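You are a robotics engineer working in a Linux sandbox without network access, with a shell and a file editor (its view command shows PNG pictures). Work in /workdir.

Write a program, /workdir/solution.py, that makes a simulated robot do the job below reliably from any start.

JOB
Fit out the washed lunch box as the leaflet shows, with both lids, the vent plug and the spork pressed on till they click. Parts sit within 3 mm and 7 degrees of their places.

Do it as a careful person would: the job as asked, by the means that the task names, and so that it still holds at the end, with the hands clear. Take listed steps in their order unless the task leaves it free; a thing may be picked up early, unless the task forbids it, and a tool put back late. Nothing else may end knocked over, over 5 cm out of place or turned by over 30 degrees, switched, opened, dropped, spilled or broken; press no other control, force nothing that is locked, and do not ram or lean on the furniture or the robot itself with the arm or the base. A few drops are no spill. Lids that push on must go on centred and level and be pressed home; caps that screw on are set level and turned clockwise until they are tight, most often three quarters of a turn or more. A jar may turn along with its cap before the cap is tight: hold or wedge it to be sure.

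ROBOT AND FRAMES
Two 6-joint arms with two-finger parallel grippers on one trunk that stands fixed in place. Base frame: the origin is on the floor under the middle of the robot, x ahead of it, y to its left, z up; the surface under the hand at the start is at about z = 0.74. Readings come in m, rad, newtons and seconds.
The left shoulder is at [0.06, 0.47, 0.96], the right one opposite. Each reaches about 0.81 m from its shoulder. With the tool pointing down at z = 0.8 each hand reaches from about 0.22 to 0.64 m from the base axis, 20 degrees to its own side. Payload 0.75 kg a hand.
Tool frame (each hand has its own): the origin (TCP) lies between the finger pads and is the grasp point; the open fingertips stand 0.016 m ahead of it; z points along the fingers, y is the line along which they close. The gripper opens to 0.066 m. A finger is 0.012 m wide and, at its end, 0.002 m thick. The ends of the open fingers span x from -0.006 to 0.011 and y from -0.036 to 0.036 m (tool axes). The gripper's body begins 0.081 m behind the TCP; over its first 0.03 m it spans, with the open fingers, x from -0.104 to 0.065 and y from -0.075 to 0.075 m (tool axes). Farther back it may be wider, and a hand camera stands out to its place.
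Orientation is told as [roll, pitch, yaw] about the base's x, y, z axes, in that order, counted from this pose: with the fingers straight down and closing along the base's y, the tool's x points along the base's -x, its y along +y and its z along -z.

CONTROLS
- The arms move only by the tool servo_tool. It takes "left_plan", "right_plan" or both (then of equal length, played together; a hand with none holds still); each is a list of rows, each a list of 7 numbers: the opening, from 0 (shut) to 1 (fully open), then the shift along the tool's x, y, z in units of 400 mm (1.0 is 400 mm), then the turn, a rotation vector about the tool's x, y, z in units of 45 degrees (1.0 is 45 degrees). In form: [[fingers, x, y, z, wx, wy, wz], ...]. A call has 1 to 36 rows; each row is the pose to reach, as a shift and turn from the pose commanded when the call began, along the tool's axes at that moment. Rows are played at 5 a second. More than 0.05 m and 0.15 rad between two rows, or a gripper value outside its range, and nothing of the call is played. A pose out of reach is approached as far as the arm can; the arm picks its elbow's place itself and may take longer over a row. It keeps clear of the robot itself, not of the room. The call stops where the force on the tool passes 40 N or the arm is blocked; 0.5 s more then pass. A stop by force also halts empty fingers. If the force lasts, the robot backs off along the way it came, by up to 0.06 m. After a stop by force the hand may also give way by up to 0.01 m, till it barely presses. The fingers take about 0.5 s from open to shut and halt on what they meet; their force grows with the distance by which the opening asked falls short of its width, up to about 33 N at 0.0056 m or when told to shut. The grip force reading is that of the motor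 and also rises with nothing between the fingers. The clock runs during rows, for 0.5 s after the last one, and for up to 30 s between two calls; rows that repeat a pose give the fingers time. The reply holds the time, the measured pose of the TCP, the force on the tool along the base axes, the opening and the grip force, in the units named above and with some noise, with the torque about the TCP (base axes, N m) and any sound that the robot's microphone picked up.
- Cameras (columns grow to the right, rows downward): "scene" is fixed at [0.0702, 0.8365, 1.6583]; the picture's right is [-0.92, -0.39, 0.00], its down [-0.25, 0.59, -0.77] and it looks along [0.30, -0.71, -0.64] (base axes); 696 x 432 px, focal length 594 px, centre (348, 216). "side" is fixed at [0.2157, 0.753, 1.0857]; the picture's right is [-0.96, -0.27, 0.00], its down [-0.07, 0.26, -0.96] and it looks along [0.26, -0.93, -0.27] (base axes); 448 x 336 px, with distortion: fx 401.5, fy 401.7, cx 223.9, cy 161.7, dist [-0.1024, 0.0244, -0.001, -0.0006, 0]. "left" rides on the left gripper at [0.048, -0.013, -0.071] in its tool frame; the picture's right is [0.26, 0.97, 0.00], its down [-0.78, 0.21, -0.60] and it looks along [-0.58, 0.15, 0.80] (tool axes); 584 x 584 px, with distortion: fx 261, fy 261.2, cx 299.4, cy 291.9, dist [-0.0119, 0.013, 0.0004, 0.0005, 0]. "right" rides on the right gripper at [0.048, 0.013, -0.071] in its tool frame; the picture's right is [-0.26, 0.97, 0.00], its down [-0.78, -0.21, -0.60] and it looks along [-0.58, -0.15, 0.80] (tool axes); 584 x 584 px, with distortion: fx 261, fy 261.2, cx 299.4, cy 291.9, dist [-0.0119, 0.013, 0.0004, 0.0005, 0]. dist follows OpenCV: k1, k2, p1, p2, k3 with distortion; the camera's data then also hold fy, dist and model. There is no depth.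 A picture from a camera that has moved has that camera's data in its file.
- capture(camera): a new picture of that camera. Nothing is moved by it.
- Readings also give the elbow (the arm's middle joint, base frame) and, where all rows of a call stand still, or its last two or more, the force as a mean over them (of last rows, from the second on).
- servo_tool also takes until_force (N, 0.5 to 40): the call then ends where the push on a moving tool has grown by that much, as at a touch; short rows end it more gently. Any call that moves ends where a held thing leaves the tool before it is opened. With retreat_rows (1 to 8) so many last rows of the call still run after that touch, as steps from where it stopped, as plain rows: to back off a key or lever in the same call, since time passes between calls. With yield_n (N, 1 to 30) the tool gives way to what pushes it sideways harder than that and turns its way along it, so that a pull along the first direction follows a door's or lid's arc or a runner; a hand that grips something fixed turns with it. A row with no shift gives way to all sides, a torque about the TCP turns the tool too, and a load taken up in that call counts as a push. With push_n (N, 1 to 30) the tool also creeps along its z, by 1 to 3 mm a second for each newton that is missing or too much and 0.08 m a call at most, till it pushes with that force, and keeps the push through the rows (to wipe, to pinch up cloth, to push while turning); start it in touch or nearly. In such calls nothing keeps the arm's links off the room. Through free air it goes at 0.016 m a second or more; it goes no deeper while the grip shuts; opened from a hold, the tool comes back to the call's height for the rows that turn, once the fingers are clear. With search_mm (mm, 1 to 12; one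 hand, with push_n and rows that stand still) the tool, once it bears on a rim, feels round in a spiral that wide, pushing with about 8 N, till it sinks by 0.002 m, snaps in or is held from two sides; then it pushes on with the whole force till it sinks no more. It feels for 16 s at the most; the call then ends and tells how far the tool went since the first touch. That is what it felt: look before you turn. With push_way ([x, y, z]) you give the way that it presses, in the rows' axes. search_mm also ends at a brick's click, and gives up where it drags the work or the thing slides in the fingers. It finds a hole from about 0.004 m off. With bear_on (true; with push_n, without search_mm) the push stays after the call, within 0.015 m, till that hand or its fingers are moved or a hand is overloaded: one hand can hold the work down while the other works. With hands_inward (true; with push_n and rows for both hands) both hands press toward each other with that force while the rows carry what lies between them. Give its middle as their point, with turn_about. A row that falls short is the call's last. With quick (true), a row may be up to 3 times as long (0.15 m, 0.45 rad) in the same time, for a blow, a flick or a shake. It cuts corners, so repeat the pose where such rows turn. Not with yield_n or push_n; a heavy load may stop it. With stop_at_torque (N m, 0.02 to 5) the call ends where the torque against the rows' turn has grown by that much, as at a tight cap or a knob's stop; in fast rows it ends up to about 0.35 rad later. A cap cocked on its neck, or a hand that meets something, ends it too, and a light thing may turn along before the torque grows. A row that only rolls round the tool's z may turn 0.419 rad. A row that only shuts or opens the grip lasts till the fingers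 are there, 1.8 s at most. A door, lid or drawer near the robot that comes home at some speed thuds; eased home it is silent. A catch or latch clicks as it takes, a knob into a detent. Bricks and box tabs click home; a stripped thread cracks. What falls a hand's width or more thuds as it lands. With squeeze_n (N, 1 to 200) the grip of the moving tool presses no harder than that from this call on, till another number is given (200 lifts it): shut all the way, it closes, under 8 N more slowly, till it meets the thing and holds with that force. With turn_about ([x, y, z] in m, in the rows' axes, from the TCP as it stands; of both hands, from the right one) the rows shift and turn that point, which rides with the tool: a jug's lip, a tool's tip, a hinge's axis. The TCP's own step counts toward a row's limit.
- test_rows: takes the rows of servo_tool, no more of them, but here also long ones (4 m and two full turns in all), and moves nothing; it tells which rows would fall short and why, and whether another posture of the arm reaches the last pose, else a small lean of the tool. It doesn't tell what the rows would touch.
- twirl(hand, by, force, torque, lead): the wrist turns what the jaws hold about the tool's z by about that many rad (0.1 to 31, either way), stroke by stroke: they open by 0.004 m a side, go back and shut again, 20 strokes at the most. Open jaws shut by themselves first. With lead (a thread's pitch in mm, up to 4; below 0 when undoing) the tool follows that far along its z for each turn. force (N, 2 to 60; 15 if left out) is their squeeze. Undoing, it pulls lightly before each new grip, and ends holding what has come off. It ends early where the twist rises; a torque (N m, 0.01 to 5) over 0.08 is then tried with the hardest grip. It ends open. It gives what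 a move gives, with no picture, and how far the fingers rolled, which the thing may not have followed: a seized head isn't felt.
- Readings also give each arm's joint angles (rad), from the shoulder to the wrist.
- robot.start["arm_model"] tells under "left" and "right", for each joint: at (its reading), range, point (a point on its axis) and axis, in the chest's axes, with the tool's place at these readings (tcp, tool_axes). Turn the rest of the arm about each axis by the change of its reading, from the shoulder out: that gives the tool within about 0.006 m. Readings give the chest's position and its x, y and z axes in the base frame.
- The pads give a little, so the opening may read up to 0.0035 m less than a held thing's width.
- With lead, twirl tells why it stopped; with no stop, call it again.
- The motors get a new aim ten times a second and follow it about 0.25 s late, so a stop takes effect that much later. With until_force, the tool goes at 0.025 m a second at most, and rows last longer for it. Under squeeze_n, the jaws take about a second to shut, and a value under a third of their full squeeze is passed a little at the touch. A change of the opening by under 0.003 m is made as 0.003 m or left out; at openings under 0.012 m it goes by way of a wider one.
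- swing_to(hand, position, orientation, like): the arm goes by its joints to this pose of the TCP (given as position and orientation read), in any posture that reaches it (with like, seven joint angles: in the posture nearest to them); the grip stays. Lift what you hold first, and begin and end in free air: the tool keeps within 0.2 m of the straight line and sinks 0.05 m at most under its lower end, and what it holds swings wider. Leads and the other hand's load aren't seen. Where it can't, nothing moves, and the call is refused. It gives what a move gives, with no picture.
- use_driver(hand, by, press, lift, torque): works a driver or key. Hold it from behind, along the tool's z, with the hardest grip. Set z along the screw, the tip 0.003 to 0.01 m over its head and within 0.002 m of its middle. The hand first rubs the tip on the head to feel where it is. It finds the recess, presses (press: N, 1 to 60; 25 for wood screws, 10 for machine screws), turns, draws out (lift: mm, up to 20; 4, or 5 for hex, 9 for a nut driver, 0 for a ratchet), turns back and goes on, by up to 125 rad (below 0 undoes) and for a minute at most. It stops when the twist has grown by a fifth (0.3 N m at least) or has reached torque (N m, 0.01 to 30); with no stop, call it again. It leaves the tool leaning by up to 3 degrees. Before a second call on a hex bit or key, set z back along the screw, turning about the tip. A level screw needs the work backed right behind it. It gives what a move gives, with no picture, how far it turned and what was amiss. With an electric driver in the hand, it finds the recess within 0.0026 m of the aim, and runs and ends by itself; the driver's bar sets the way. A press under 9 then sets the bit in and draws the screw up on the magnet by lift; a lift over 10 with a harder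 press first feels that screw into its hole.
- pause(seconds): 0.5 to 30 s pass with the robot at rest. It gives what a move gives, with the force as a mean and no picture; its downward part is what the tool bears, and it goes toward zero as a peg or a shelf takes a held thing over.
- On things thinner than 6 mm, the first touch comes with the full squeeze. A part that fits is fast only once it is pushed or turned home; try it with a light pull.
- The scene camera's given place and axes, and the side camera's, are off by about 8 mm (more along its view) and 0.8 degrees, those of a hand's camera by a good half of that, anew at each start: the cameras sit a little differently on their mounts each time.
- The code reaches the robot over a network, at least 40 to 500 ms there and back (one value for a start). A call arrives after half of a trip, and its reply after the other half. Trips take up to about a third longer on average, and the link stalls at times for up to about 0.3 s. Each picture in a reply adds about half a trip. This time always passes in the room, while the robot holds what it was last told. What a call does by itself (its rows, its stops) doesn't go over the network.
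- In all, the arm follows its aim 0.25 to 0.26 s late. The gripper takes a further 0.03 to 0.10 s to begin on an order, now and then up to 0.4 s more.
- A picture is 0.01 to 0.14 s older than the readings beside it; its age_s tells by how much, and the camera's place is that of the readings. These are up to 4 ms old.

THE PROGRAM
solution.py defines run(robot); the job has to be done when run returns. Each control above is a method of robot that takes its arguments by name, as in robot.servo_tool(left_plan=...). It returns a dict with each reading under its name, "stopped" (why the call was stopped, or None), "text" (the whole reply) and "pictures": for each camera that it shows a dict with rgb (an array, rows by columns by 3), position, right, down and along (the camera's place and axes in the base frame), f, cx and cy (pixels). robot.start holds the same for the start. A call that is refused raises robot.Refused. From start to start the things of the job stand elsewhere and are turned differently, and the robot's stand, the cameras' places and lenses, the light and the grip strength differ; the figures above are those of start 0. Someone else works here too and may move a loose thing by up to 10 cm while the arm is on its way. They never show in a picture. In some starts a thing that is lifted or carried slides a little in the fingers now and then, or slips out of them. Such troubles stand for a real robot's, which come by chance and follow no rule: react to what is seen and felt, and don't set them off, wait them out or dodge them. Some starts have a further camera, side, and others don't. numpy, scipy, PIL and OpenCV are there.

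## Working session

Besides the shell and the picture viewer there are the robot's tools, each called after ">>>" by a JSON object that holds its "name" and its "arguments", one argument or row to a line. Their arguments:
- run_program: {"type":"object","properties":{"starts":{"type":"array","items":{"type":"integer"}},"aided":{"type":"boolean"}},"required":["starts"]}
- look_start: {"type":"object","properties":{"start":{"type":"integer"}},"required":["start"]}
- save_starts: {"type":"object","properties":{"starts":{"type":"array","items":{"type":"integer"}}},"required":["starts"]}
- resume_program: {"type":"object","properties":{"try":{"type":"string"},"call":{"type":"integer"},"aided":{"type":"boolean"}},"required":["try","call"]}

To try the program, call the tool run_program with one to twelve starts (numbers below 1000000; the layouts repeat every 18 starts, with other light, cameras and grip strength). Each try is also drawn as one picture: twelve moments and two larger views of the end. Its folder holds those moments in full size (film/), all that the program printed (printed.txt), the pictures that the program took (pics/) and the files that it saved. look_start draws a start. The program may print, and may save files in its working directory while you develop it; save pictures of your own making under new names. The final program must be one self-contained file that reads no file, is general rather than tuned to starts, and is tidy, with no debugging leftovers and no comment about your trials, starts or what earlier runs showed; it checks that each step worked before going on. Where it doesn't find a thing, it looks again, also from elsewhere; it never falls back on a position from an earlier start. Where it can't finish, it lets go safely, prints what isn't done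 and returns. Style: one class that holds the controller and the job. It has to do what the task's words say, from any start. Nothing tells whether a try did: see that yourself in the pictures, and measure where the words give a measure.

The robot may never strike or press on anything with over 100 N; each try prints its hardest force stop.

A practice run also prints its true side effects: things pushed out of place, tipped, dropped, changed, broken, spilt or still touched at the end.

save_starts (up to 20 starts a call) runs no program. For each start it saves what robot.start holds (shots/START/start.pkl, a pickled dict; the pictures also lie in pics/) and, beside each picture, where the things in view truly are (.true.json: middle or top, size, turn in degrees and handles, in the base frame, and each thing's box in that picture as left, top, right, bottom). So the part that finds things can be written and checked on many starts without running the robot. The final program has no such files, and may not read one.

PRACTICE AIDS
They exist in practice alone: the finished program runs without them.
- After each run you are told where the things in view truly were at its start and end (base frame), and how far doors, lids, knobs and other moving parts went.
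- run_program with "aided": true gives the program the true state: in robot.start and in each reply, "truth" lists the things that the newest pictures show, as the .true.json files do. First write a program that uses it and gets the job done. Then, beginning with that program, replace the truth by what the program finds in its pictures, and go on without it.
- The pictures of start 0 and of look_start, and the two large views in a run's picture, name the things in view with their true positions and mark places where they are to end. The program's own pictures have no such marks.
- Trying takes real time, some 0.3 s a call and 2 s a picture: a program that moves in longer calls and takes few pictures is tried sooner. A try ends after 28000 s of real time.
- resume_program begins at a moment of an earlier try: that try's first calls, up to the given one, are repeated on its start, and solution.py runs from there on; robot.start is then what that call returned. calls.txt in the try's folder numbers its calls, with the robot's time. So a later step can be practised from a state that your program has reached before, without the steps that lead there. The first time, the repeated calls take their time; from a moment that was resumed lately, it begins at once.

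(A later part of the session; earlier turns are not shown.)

View /workdir/view/a.png

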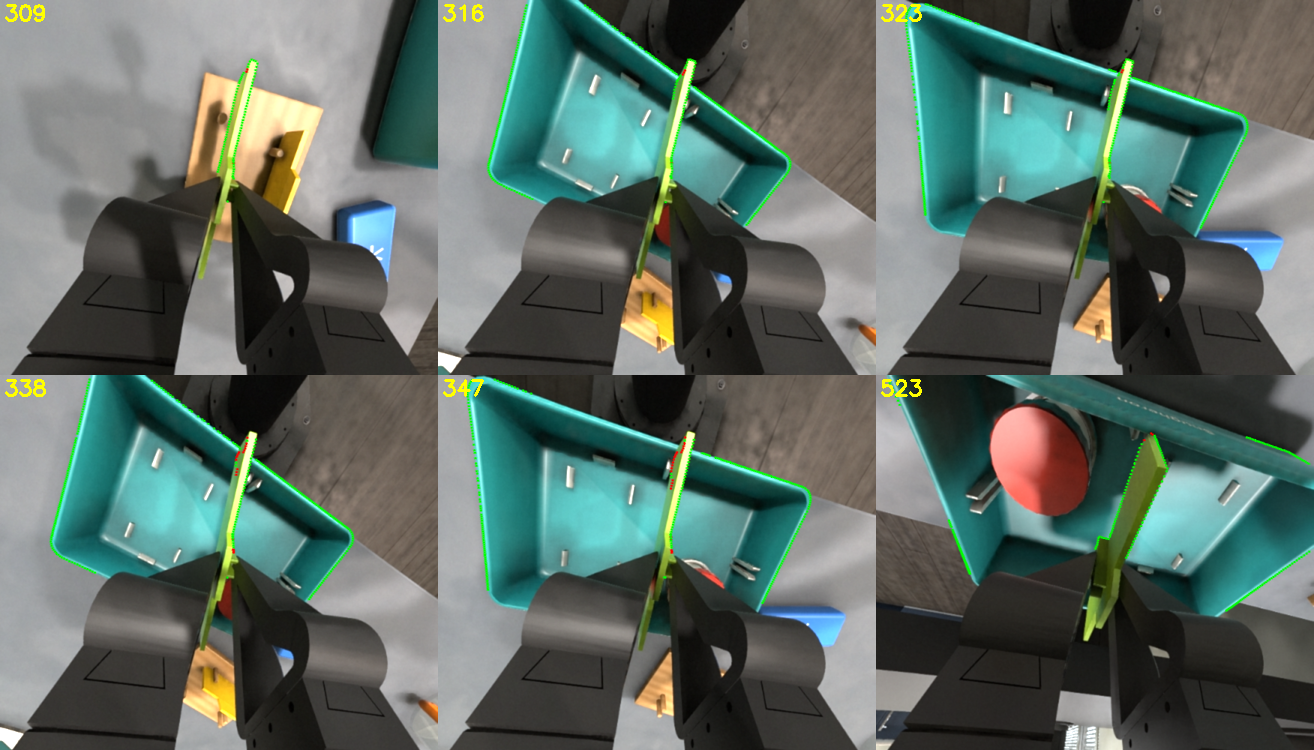

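>>> {"name": "run_program", "arguments": {
  "starts": [145,146,147,148,149,150,151,152,153,154,155,156]
}}

```text
start 145: the program ran to its end; ended at 703 s after 537 calls; force stops 0; side effects: none; picture: runs/091_start145/film.png
truly, at the start (base frame, m): lunch box middle [0.531, -0.096, 0.77], turned -76.0 degrees; dressing pot middle [0.363, -0.131, 0.76], turned -135.0 degrees; long divider middle [0.57, 0.095, 0.774], turned -105.0 degrees; short divider middle [0.53, 0.105, 0.774], turned -105.0 degrees; ice pack middle [0.355, -0.043, 0.751], turned 121.0 degrees; dressing pot lid middle [0.526, 0.257, 0.746], turned 102.0 degrees; lunch box lid middle [0.518, -0.295, 0.757], turned -6.0 degrees; vent plug middle [0.454, 0.041, 0.75], turned -40.0 degrees; spork middle [0.344, -0.299, 0.757], turned -59.0 degrees; peg rack middle [0.551, 0.1, 0.755], turned -105.0 degrees; spork rest middle [0.341, -0.294, 0.746], turned -59.0 degrees
truly, at the end (base frame, m): lunch box middle [0.332, 0.014, 0.77], turned 90.0 degrees; dressing pot middle [0.361, 0.063, 0.764], turned -147.0 degrees; long divider middle [0.332, 0.025, 0.768], turned -180.0 degrees; short divider middle [0.332, 0.064, 0.768], turned -90.0 degrees; ice pack middle [0.332, -0.028, 0.755], turned -90.0 degrees; dressing pot lid middle [0.361, 0.063, 0.782], turned 117.0 degrees; lunch box lid middle [0.332, 0.014, 0.811], turned 90.0 degrees; vent plug middle [0.296, 0.014, 0.814], turned -98.0 degrees; spork middle [0.368, 0.014, 0.81], turned 90.0 degrees; juice jug middle [0.37, 0.507, 0.774], turned -90.0 degrees; spork rest middle [0.341, -0.294, 0.746], turned -59.0 degrees
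Setback: the pot lid does not lie as expected
The lunch box is fitted out.

start 146: the program ran to its end; ended at 903 s after 692 calls; force stops 0; side effects: none; picture: runs/091_start146/film.png
truly, at the start (base frame, m): lunch box middle [0.607, -0.107, 0.77], turned -121.0 degrees; dressing pot middle [0.376, -0.021, 0.76], turned -137.0 degrees; long divider middle [0.631, 0.086, 0.774], turned -87.0 degrees; short divider middle [0.59, 0.083, 0.774], turned -87.0 degrees; ice pack middle [0.574, 0.249, 0.751], turned -72.0 degrees; dressing pot lid middle [0.398, -0.105, 0.746], turned -46.0 degrees; lunch box lid middle [0.582, -0.369, 0.757], turned -178.0 degrees; vent plug middle [0.406, 0.086, 0.75], turned 156.0 degrees; spork middle [0.427, -0.27, 0.757], turned -71.0 degrees; juice jug middle [0.42, 0.556, 0.774], turned -90.0 degrees; spork rest middle [0.425, -0.266, 0.746], turned -71.0 degrees; juicer motor base middle [0.53, 0.775, 0.779], turned -90.0 degrees; dust cover middle [0.595, 0.575, 0.778], turned -90.0 degrees; drive spindle middle [0.415, 0.93, 0.788], turned -90.0 degrees; spindle holder middle [0.415, 0.93, 0.75], turned -90.0 degrees
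truly, at the end (base frame, m): lunch box middle [0.407, -0.026, 0.77], turned 179.0 degrees; dressing pot middle [0.358, 0.003, 0.764], turned -165.0 degrees; long divider middle [0.396, -0.026, 0.768], turned -91.0 degrees; short divider middle [0.357, -0.025, 0.768], turned -1.0 degrees; ice pack middle [0.449, -0.027, 0.755], turned 179.0 degrees; dressing pot lid middle [0.358, 0.003, 0.782], turned -13.0 degrees; lunch box lid middle [0.407, -0.026, 0.811], turned 179.0 degrees; vent plug middle [0.407, -0.062, 0.815], turned 141.0 degrees; spork middle [0.408, 0.01, 0.81], turned 179.0 degrees; juice jug middle [0.42, 0.556, 0.774], turned -90.0 degrees; dust cover middle [0.595, 0.575, 0.778], turned -90.0 degrees; spork rest middle [0.425, -0.266, 0.746], turned -71.0 degrees; juicer motor base middle [0.53, 0.775, 0.779], turned -90.0 degrees
Setback: the ice pack slipped out of the fingers
The lunch box is fitted out.

start 147: the program ran to its end; ended at 738 s after 588 calls; force stops 0; side effects: none; picture: runs/091_start147/film.png
truly, at the start (base frame, m): lunch box middle [0.454, -0.036, 0.77], turned -107.0 degrees; dressing pot middle [0.373, 0.369, 0.76], turned -39.0 degrees; long divider middle [0.552, 0.197, 0.774], turned -103.0 degrees; short divider middle [0.512, 0.207, 0.774], turned -103.0 degrees; ice pack middle [0.33, 0.14, 0.751], turned 114.0 degrees; dressing pot lid middle [0.605, 0.077, 0.746], turned -67.0 degrees; lunch box lid middle [0.557, -0.306, 0.757], turned -60.0 degrees; vent plug middle [0.621, -0.025, 0.75], turned 4.0 degrees; spork middle [0.319, -0.212, 0.757], turned -106.0 degrees; spork rest middle [0.32, -0.207, 0.746], turned -106.0 degrees; peg rack middle [0.533, 0.201, 0.755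], turned -103.0 degrees
truly, at the end (base frame, m): lunch box middle [0.373, 0.017, 0.77], turned 30.0 degrees; dressing pot middle [0.43, 0.016, 0.764], turned -58.0 degrees; long divider middle [0.382, 0.023, 0.768], turned 120.0 degrees; short divider middle [0.416, 0.042, 0.768], turned 29.0 degrees; ice pack middle [0.336, -0.004, 0.755], turned 30.0 degrees; dressing pot lid middle [0.43, 0.016, 0.782], turned -78.0 degrees; lunch box lid middle [0.373, 0.017, 0.811], turned 30.0 degrees; vent plug middle [0.355, 0.048, 0.814], turned 26.0 degrees; spork middle [0.391, -0.014, 0.81], turned 30.0 degrees; juice jug middle [0.37, 0.557, 0.774], turned -90.0 degrees; dust cover middle [0.545, 0.575, 0.778], turned -90.0 degrees; spork rest middle [0.32, -0.207, 0.746], turned -106.0 degrees; peg rack middle [0.535, 0.201, 0.755], turned -103.0 degrees
The lunch box is fitted out.

start 148: the program ran to its end; ended at 646 s after 492 calls; force stops 0; side effects: none; picture: runs/091_start148/film.png
truly, at the start (base frame, m): lunch box middle [0.463, -0.058, 0.77], turned -36.0 degrees; dressing pot middle [0.452, 0.288, 0.76], turned -3.0 degrees; long divider middle [0.556, 0.185, 0.774], turned -83.0 degrees; short divider middle [0.516, 0.18, 0.774], turned -83.0 degrees; ice pack middle [0.316, 0.262, 0.751], turned 156.0 degrees; dressing pot lid middle [0.359, 0.153, 0.746], turned 75.0 degrees; lunch box lid middle [0.644, -0.345, 0.757], turned 79.0 degrees; vent plug middle [0.293, -0.068, 0.75], turned -57.0 degrees; spork middle [0.43, -0.305, 0.757], turned -65.0 degrees; spork rest middle [0.428, -0.3, 0.746], turned -65.0 degrees; peg rack middle [0.537, 0.183, 0.755], turned -83.0 degrees
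truly, at the end (base frame, m): lunch box middle [0.361, 0.039, 0.77], turned 0.0 degrees; dressing pot middle [0.41, 0.01, 0.764], turned -62.0 degrees; long divider middle [0.372, 0.038, 0.768], turned 90.0 degrees; short divider middle [0.411, 0.039, 0.768], turned 0.0 degrees; ice pack middle [0.32, 0.038, 0.755], turned 0.0 degrees; dressing pot lid middle [0.41, 0.01, 0.782], turned 44.0 degrees; lunch box lid middle [0.361, 0.039, 0.811], turned 0.0 degrees; vent plug middle [0.361, 0.075, 0.814], turned -67.0 degrees; spork middle [0.361, 0.003, 0.81], turned 0.0 degrees; juice jug middle [0.37, 0.556, 0.774], turned -90.0 degrees; dust cover middle [0.545, 0.575, 0.778], turned -90.0 degrees; spork rest middle [0.428, -0.3, 0.746], turned -65.0 degrees; juicer motor base middle [0.48, 0.775, 0.779], turned -90.0 degrees; peg rack middle [0.537, 0.183, 0.755], turned -83.0 degrees
The lunch box is fitted out.

start 149: the program ran to its end; ended at 952 s after 532 calls; force stops 0; side effects: none; picture: runs/091_start149/film.png
truly, at the start (base frame, m): lunch box middle [0.506, -0.043, 0.77], turned -94.0 degrees; dressing pot middle [0.424, 0.132, 0.76], turned 146.0 degrees; long divider middle [0.531, 0.154, 0.774], turned -89.0 degrees; short divider middle [0.49, 0.154, 0.774], turned -89.0 degrees; ice pack middle [0.521, 0.329, 0.751], turned -55.0 degrees; dressing pot lid middle [0.355, -0.103, 0.746], turned 53.0 degrees; lunch box lid middle [0.503, -0.267, 0.757], turned -102.0 degrees; vent plug middle [0.406, 0.023, 0.75], turned -69.0 degrees; spork middle [0.363, -0.227, 0.757], turned -72.0 degrees; spork rest middle [0.361, -0.222, 0.746], turned -72.0 degrees; peg rack middle [0.512, 0.154, 0.755], turned -89.0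 degrees
truly, at the end (base frame, m): lunch box middle [0.361, 0.026, 0.77], turned 1.0 degrees; dressing pot middle [0.41, -0.002, 0.764], turned 119.0 degrees; long divider middle [0.372, 0.027, 0.768], turned 91.0 degrees; short divider middle [0.411, 0.027, 0.768], turned 1.0 degrees; ice pack middle [0.319, 0.025, 0.755], turned -179.0 degrees; dressing pot lid middle [0.41, -0.002, 0.782], turned 82.0 degrees; lunch box lid middle [0.361, 0.026, 0.811], turned 1.0 degrees; vent plug middle [0.361, 0.063, 0.814], turned -113.0 degrees; spork middle [0.362, -0.01, 0.81], turned 1.0 degrees; juice jug middle [0.37, 0.556, 0.774], turned -90.0 degrees; dust cover middle [0.545, 0.575, 0.778], turned -90.0 degrees; spork rest middle [0.361, -0.222, 0.746], turned -72.0 degrees; juicer motor base middle [0.48, 0.775, 0.779], turned -90.0 degrees; peg rack middle [0.513, 0.154, 0.755], turned -90.0 degrees
The lunch box is fitted out.

start 150: the program ran to its end; ended at 790 s after 598 calls; force stops 0; side effects: none; picture: runs/091_start150/film.png
truly, at the start (base frame, m): lunch box middle [0.543, -0.138, 0.77], turned -93.0 degrees; dressing pot middle [0.378, -0.136, 0.76], turned -16.0 degrees; long divider middle [0.471, 0.063, 0.774], turned -77.0 degrees; short divider middle [0.431, 0.054, 0.774], turned -77.0 degrees; ice pack middle [0.499, 0.191, 0.751], turned -76.0 degrees; dressing pot lid middle [0.34, 0.125, 0.746], turned 79.0 degrees; lunch box lid middle [0.503, -0.37, 0.757], turned -64.0 degrees; vent plug middle [0.278, -0.292, 0.75], turned -103.0 degrees; spork middle [0.364, -0.382, 0.757], turned -94.0 degrees; spork rest middle [0.364, -0.377, 0.746], turned -94.0 degrees; peg rack middle [0.452, 0.058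, 0.755], turned -77.0 degrees; leaflet middle [0.783, -0.199, 0.873], turned -85.0 degrees
truly, at the end (base frame, m): lunch box middle [0.329, -0.016, 0.77], turned 90.0 degrees; dressing pot middle [0.358, 0.033, 0.764], turned 147.0 degrees; long divider middle [0.329, -0.005, 0.768], turned -180.0 degrees; short divider middle [0.328, 0.034, 0.768], turned -89.0 degrees; ice pack middle [0.329, -0.058, 0.755], turned 91.0 degrees; dressing pot lid middle [0.358, 0.033, 0.782], turned 134.0 degrees; lunch box lid middle [0.329, -0.016, 0.811], turned 90.0 degrees; vent plug middle [0.292, -0.016, 0.814], turned -30.0 degrees; spork middle [0.365, -0.016, 0.81], turned 91.0 degrees; juice jug middle [0.37, 0.456, 0.774], turned -90.0 degrees; spork rest middle [0.364, -0.377, 0.746], turned -94.0 degrees; dust cover middle [0.545, 0.475, 0.778], turned -90.0 degrees
The lunch box is fitted out.

start 151: the program ran to its end; ended at 1130 s after 727 calls; force stops 0; side effects: none; picture: runs/091_start151/film.png
truly, at the start (base frame, m): lunch box middle [0.449, -0.064, 0.77], turned -154.0 degrees; dressing pot middle [0.414, 0.33, 0.76], turned -147.0 degrees; long divider middle [0.622, 0.126, 0.774], turned -82.0 degrees; short divider middle [0.582, 0.121, 0.774], turned -82.0 degrees; ice pack middle [0.383, 0.158, 0.751], turned -148.0 degrees; dressing pot lid middle [0.605, 0.001, 0.746], turned -23.0 degrees; lunch box lid middle [0.537, -0.305, 0.757], turned -38.0 degrees; vent plug middle [0.401, 0.074, 0.75], turned -95.0 degrees; spork middle [0.343, -0.31, 0.757], turned -95.0 degrees; spork rest middle [0.343, -0.305, 0.746], turned -95.0 degrees; peg rack middle [0.603, 0.124, 0.755], turned -82.0 degrees
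truly, at the end (base frame, m): lunch box middle [0.32, -0.011, 0.77], turned 91.0 degrees; dressing pot middle [0.348, 0.038, 0.764], turned 53.0 degrees; long divider middle [0.321, 0.0, 0.768], turned -179.0 degrees; short divider middle [0.32, 0.039, 0.768], turned -89.0 degrees; ice pack middle [0.321, -0.053, 0.755], turned -89.0 degrees; dressing pot lid middle [0.348, 0.038, 0.782], turned -8.0 degrees; lunch box lid middle [0.32, -0.011, 0.811], turned 91.0 degrees; vent plug middle [0.284, -0.011, 0.814], turned -73.0 degrees; spork middle [0.356, -0.011, 0.81], turned 91.0 degrees; juice jug middle [0.37, 0.557, 0.774], turned -90.0 degrees; dust cover middle [0.545, 0.575, 0.778], turned -90.0 degrees; spork rest middle [0.343, -0.305, 0.746], turned -95.0 degrees; juicer motor base middle [0.48, 0.775, 0.779], turned -90.0 degrees
The lunch box is fitted out.

start 152: the program ran to its end; ended at 1091 s after 602 calls; force stops 0; side effects: none; picture: runs/091_start152/film.png
truly, at the start (base frame, m): lunch box middle [0.496, -0.088, 0.77], turned -91.0 degrees; dressing pot middle [0.547, 0.23, 0.76], turned -55.0 degrees; long divider middle [0.627, 0.089, 0.774], turned -101.0 degrees; short divider middle [0.586, 0.097, 0.774], turned -101.0 degrees; ice pack middle [0.36, 0.187, 0.751], turned 155.0 degrees; dressing pot lid middle [0.356, -0.1, 0.746], turned -95.0 degrees; lunch box lid middle [0.568, -0.355, 0.757], turned 84.0 degrees; vent plug middle [0.386, 0.026, 0.75], turned -163.0 degrees; spork middle [0.333, -0.221, 0.757], turned -104.0 degrees; juicer motor base middle [0.48, 0.725, 0.779], turned -90.0 degrees; spork rest middle [0.334, -0.216, 0.746], turned -104.0 degrees; juice jug middle [0.37,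 0.506, 0.774], turned -90.0 degrees; drive spindle middle [0.365, 0.88, 0.788], turned -90.0 degrees; dust cover middle [0.545, 0.525, 0.778], turned -90.0 degrees; spindle holder middle [0.365, 0.88, 0.75], turned -90.0 degrees; pulp strainer middle [0.51, 0.95, 0.755], turned -90.0 degrees
truly, at the end (base frame, m): lunch box middle [0.372, 0.016, 0.77], turned -166.0 degrees; dressing pot middle [0.317, 0.032, 0.764], turned -108.0 degrees; long divider middle [0.361, 0.013, 0.768], turned -76.0 degrees; short divider middle [0.324, 0.005, 0.768], turned 14.0 degrees; ice pack middle [0.413, 0.027, 0.755], turned -166.0 degrees; dressing pot lid middle [0.317, 0.032, 0.782], turned -79.0 degrees; lunch box lid middle [0.372, 0.016, 0.811], turned -166.0 degrees; vent plug middle [0.38, -0.018, 0.814], turned -90.0 degrees; spork middle [0.363, 0.051, 0.81], turned -166.0 degrees; juice jug middle [0.37, 0.506, 0.774], turned -90.0 degrees; dust cover middle [0.545, 0.525, 0.778], turned -90.0 degrees; juicer motor base middle [0.48, 0.725, 0.779], turned -90.0 degrees; spork rest middle [0.334, -0.216, 0.746], turned -104.0 degrees
The lunch box is fitted out.

start 153: the program ran to its end; ended at 867 s after 600 calls; force stops 0; side effects: none; picture: runs/091_start153/film.png
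truly, at the start (base frame, m): lunch box middle [0.534, -0.117, 0.77], turned 108.0 degrees; dressing pot middle [0.287, 0.053, 0.76], turned -167.0 degrees; long divider middle [0.561, 0.163, 0.774], turned -100.0 degrees; short divider middle [0.521, 0.17, 0.774], turned -100.0 degrees; ice pack middle [0.437, 0.318, 0.751], turned 79.0 degrees; dressing pot lid middle [0.438, 0.069, 0.746], turned 35.0 degrees; lunch box lid middle [0.505, -0.392, 0.757], turned -172.0 degrees; vent plug middle [0.348, 0.009, 0.75], turned -65.0 degrees; spork middle [0.342, -0.241, 0.757], turned -93.0 degrees; spork rest middle [0.342, -0.236, 0.746], turned -93.0 degrees; peg rack middle [0.543, 0.166, 0.755], turned -100.0 degrees
truly, at the end (base frame, m): lunch box middle [0.328, 0.025, 0.77], turned 90.0 degrees; dressing pot middle [0.358, 0.074, 0.764], turned -85.0 degrees; long divider middle [0.328, 0.035, 0.768], turned -180.0 degrees; short divider middle [0.328, 0.074, 0.768], turned -90.0 degrees; ice pack middle [0.329, -0.018, 0.755], turned 90.0 degrees; dressing pot lid middle [0.358, 0.074, 0.782], turned 50.0 degrees; lunch box lid middle [0.328, 0.025, 0.811], turned 90.0 degrees; vent plug middle [0.292, 0.025, 0.815], turned -103.0 degrees; spork middle [0.364, 0.025, 0.81], turned 90.0 degrees; juice jug middle [0.37, 0.557, 0.774], turned -90.0 degrees; dust cover middle [0.545, 0.575, 0.778], turned -90.0 degrees; spork rest middle [0.342, -0.236, 0.746], turned -93.0 degrees; juicer motor base middle [0.48, 0.775, 0.779], turned -90.0 degrees
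The lunch box is fitted out.

start 154: the program ran to its end; ended at 899 s after 607 calls; force stops 0; side effects: none; picture: runs/091_start154/film.png
truly, at the start (base frame, m): lunch box middle [0.51, -0.091, 0.77], turned -179.0 degrees; dressing pot middle [0.318, 0.125, 0.76], turned 62.0 degrees; long divider middle [0.577, 0.12, 0.774], turned -104.0 degrees; short divider middle [0.537, 0.13, 0.774], turned -104.0 degrees; ice pack middle [0.428, 0.323, 0.751], turned 163.0 degrees; dressing pot lid middle [0.329, 0.021, 0.746], turned -21.0 degrees; lunch box lid middle [0.481, -0.3, 0.757], turned -88.0 degrees; vent plug middle [0.36, -0.051, 0.75], turned -153.0 degrees; spork middle [0.326, -0.249, 0.757], turned -78.0 degrees; spork rest middle [0.325, -0.244, 0.746], turned -78.0 degrees; peg rack middle [0.558, 0.125, 0.755], turned -104.0 degrees
truly, at the end (base frame, m): lunch box middle [0.375, 0.013, 0.77], turned -151.0 degrees; dressing pot middle [0.318, 0.014, 0.764], turned 62.0 degrees; long divider middle [0.366, 0.007, 0.768], turned -61.0 degrees; short divider middle [0.332, -0.011, 0.768], turned -151.0 degrees; ice pack middle [0.412, 0.033, 0.755], turned 29.0 degrees; dressing pot lid middle [0.318, 0.014, 0.782], turned -22.0 degrees; lunch box lid middle [0.375, 0.013, 0.811], turned -151.0 degrees; vent plug middle [0.393, -0.019, 0.814], turned -88.0 degrees; spork middle [0.358, 0.044, 0.81], turned -150.0 degrees; juice jug middle [0.37, 0.557, 0.774], turned -90.0 degrees; dust cover middle [0.545, 0.575, 0.778], turned -90.0 degrees; spork rest middle [0.325, -0.244, 0.746], turned -78.0 degrees; juicer motor base middle [0.48, 0.775, 0.779], turned -90.0 degrees
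The lunch box is fitted out.

start 155: the program ran to its end; ended at 1182 s after 731 calls; force stops 0; side effects: none; picture: runs/091_start155/film.png
truly, at the start (base frame, m): lunch box middle [0.454, -0.072, 0.77], turned -86.0 degrees; dressing pot middle [0.332, -0.114, 0.76], turned 94.0 degrees; long divider middle [0.587, 0.124, 0.774], turned -93.0 degrees; short divider middle [0.546, 0.127, 0.774], turned -93.0 degrees; ice pack middle [0.469, 0.274, 0.751], turned 145.0 degrees; dressing pot lid middle [0.303, -0.017, 0.746], turned 175.0 degrees; lunch box lid middle [0.519, -0.356, 0.757], turned 103.0 degrees; vent plug middle [0.484, -0.201, 0.75], turned -23.0 degrees; spork middle [0.351, -0.24, 0.757], turned -94.0 degrees; spork rest middle [0.352, -0.235, 0.746], turned -94.0 degrees; peg rack middle [0.568, 0.125, 0.755], turned -93.0 degrees
truly, at the end (base frame, m): lunch box middle [0.325, 0.036, 0.77], turned -89.0 degrees; dressing pot middle [0.297, -0.014, 0.764], turned 53.0 degrees; long divider middle [0.325, 0.025, 0.768], turned 1.0 degrees; short divider middle [0.326, -0.013, 0.768], turned -89.0 degrees; ice pack middle [0.325, 0.077, 0.755], turned 91.0 degrees; dressing pot lid middle [0.297, -0.014, 0.782], turned -130.0 degrees; lunch box lid middle [0.325, 0.036, 0.811], turned -89.0 degrees; vent plug middle [0.361, 0.036, 0.814], turned 1.0 degrees; spork middle [0.289, 0.035, 0.81], turned -89.0 degrees; juice jug middle [0.37, 0.556, 0.774], turned -90.0 degrees; spork rest middle [0.352, -0.235, 0.746], turned -94.0 degrees
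Setback: the box slipped out of the fingers
Setback: the plug slipped out of the fingers
The lunch box is fitted out.

start 156: the program ran to its end; ended at 1183 s after 766 calls; force stops 0; side effects: none; picture: runs/091_start156/film.png
truly, at the start (base frame, m): lunch box middle [0.422, -0.107, 0.77], turned 175.0 degrees; dressing pot middle [0.558, 0.024, 0.76], turned 113.0 degrees; long divider middle [0.456, 0.06, 0.774], turned -90.0 degrees; short divider middle [0.415, 0.059, 0.774], turned -90.0 degrees; ice pack middle [0.475, 0.194, 0.751], turned -23.0 degrees; dressing pot lid middle [0.336, 0.211, 0.746], turned -113.0 degrees; lunch box lid middle [0.627, -0.385, 0.757], turned 146.0 degrees; vent plug middle [0.308, -0.269, 0.75], turned -108.0 degrees; spork middle [0.414, -0.262, 0.757], turned -67.0 degrees; spork rest middle [0.412, -0.257, 0.746], turned -67.0 degrees; peg rack middle [0.437, 0.06, 0.755], turned -90.0 degrees
truly, at the end (base frame, m): lunch box middle [0.367, -0.074, 0.77], turned 165.0 degrees; dressing pot middle [0.328, -0.032, 0.764], turned 72.0 degrees; long divider middle [0.357, -0.071, 0.768], turned -105.0 degrees; short divider middle [0.32, -0.06, 0.768], turned -15.0 degrees; ice pack middle [0.408, -0.084, 0.755], turned -15.0 degrees; dressing pot lid middle [0.328, -0.032, 0.782], turned -166.0 degrees; lunch box lid middle [0.367, -0.074, 0.811], turned 165.0 degrees; vent plug middle [0.358, -0.108, 0.814], turned -4.0 degrees; spork middle [0.377, -0.039, 0.81], turned 165.0 degrees; juice jug middle [0.37, 0.556, 0.774], turned -90.0 degrees; dust cover middle [0.545, 0.575, 0.778], turned -90.0 degrees; spork rest middle [0.412, -0.257, 0.746], turned -67.0 degrees; juicer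 motor base middle [0.48, 0.775, 0.779], turned -90.0 degrees
Setback: the plug slipped out of the fingers
The lunch box is fitted out.
```

```bash
cd /workdir; ls; ls tools | tail -50; wc -l tools/job.py src/*.py
```

```text
pics
runs
shots
solution.py
src
src_ctx10
src_ctx11
src_ctx12
src_ctx13
src_ctx14
src_ctx15
src_ctx16
src_ctx17
src_ctx8
src_ctx9
start0
tools
view
t1.py
t10.py
t11.py
t12.py
t13.py
t14.py
t15.py
t16.py
t17.py
t18.py
t19.py
t2.py
t20.py
t3.py
t30.py
t31.py
t32.py
t33.py
t34.py
t35.py
t36.py
t37.py
t38.py
t4.py
t40.py
t41.py
t42.py
t43.py
t44.py
t45.py
t5.py
t6.py
t7.py
t8.py
t9.py
te1.py
te2.py
te3.py
te4.py
te5.py
te6.py
unused.py
v1.py
v2.py
v3.py
v4.py
v5.py
v6.py
v7.py
vis.py
  2175 tools/job.py
   233 src/a_head.py
    38 src/b2_const.py
   157 src/b_shapes.py
   515 src/c_core.py
   377 src/d_survey.py
   301 src/e_plan.py
   405 src/f_hand.py
   149 src/g_job.py
  4350 total
```

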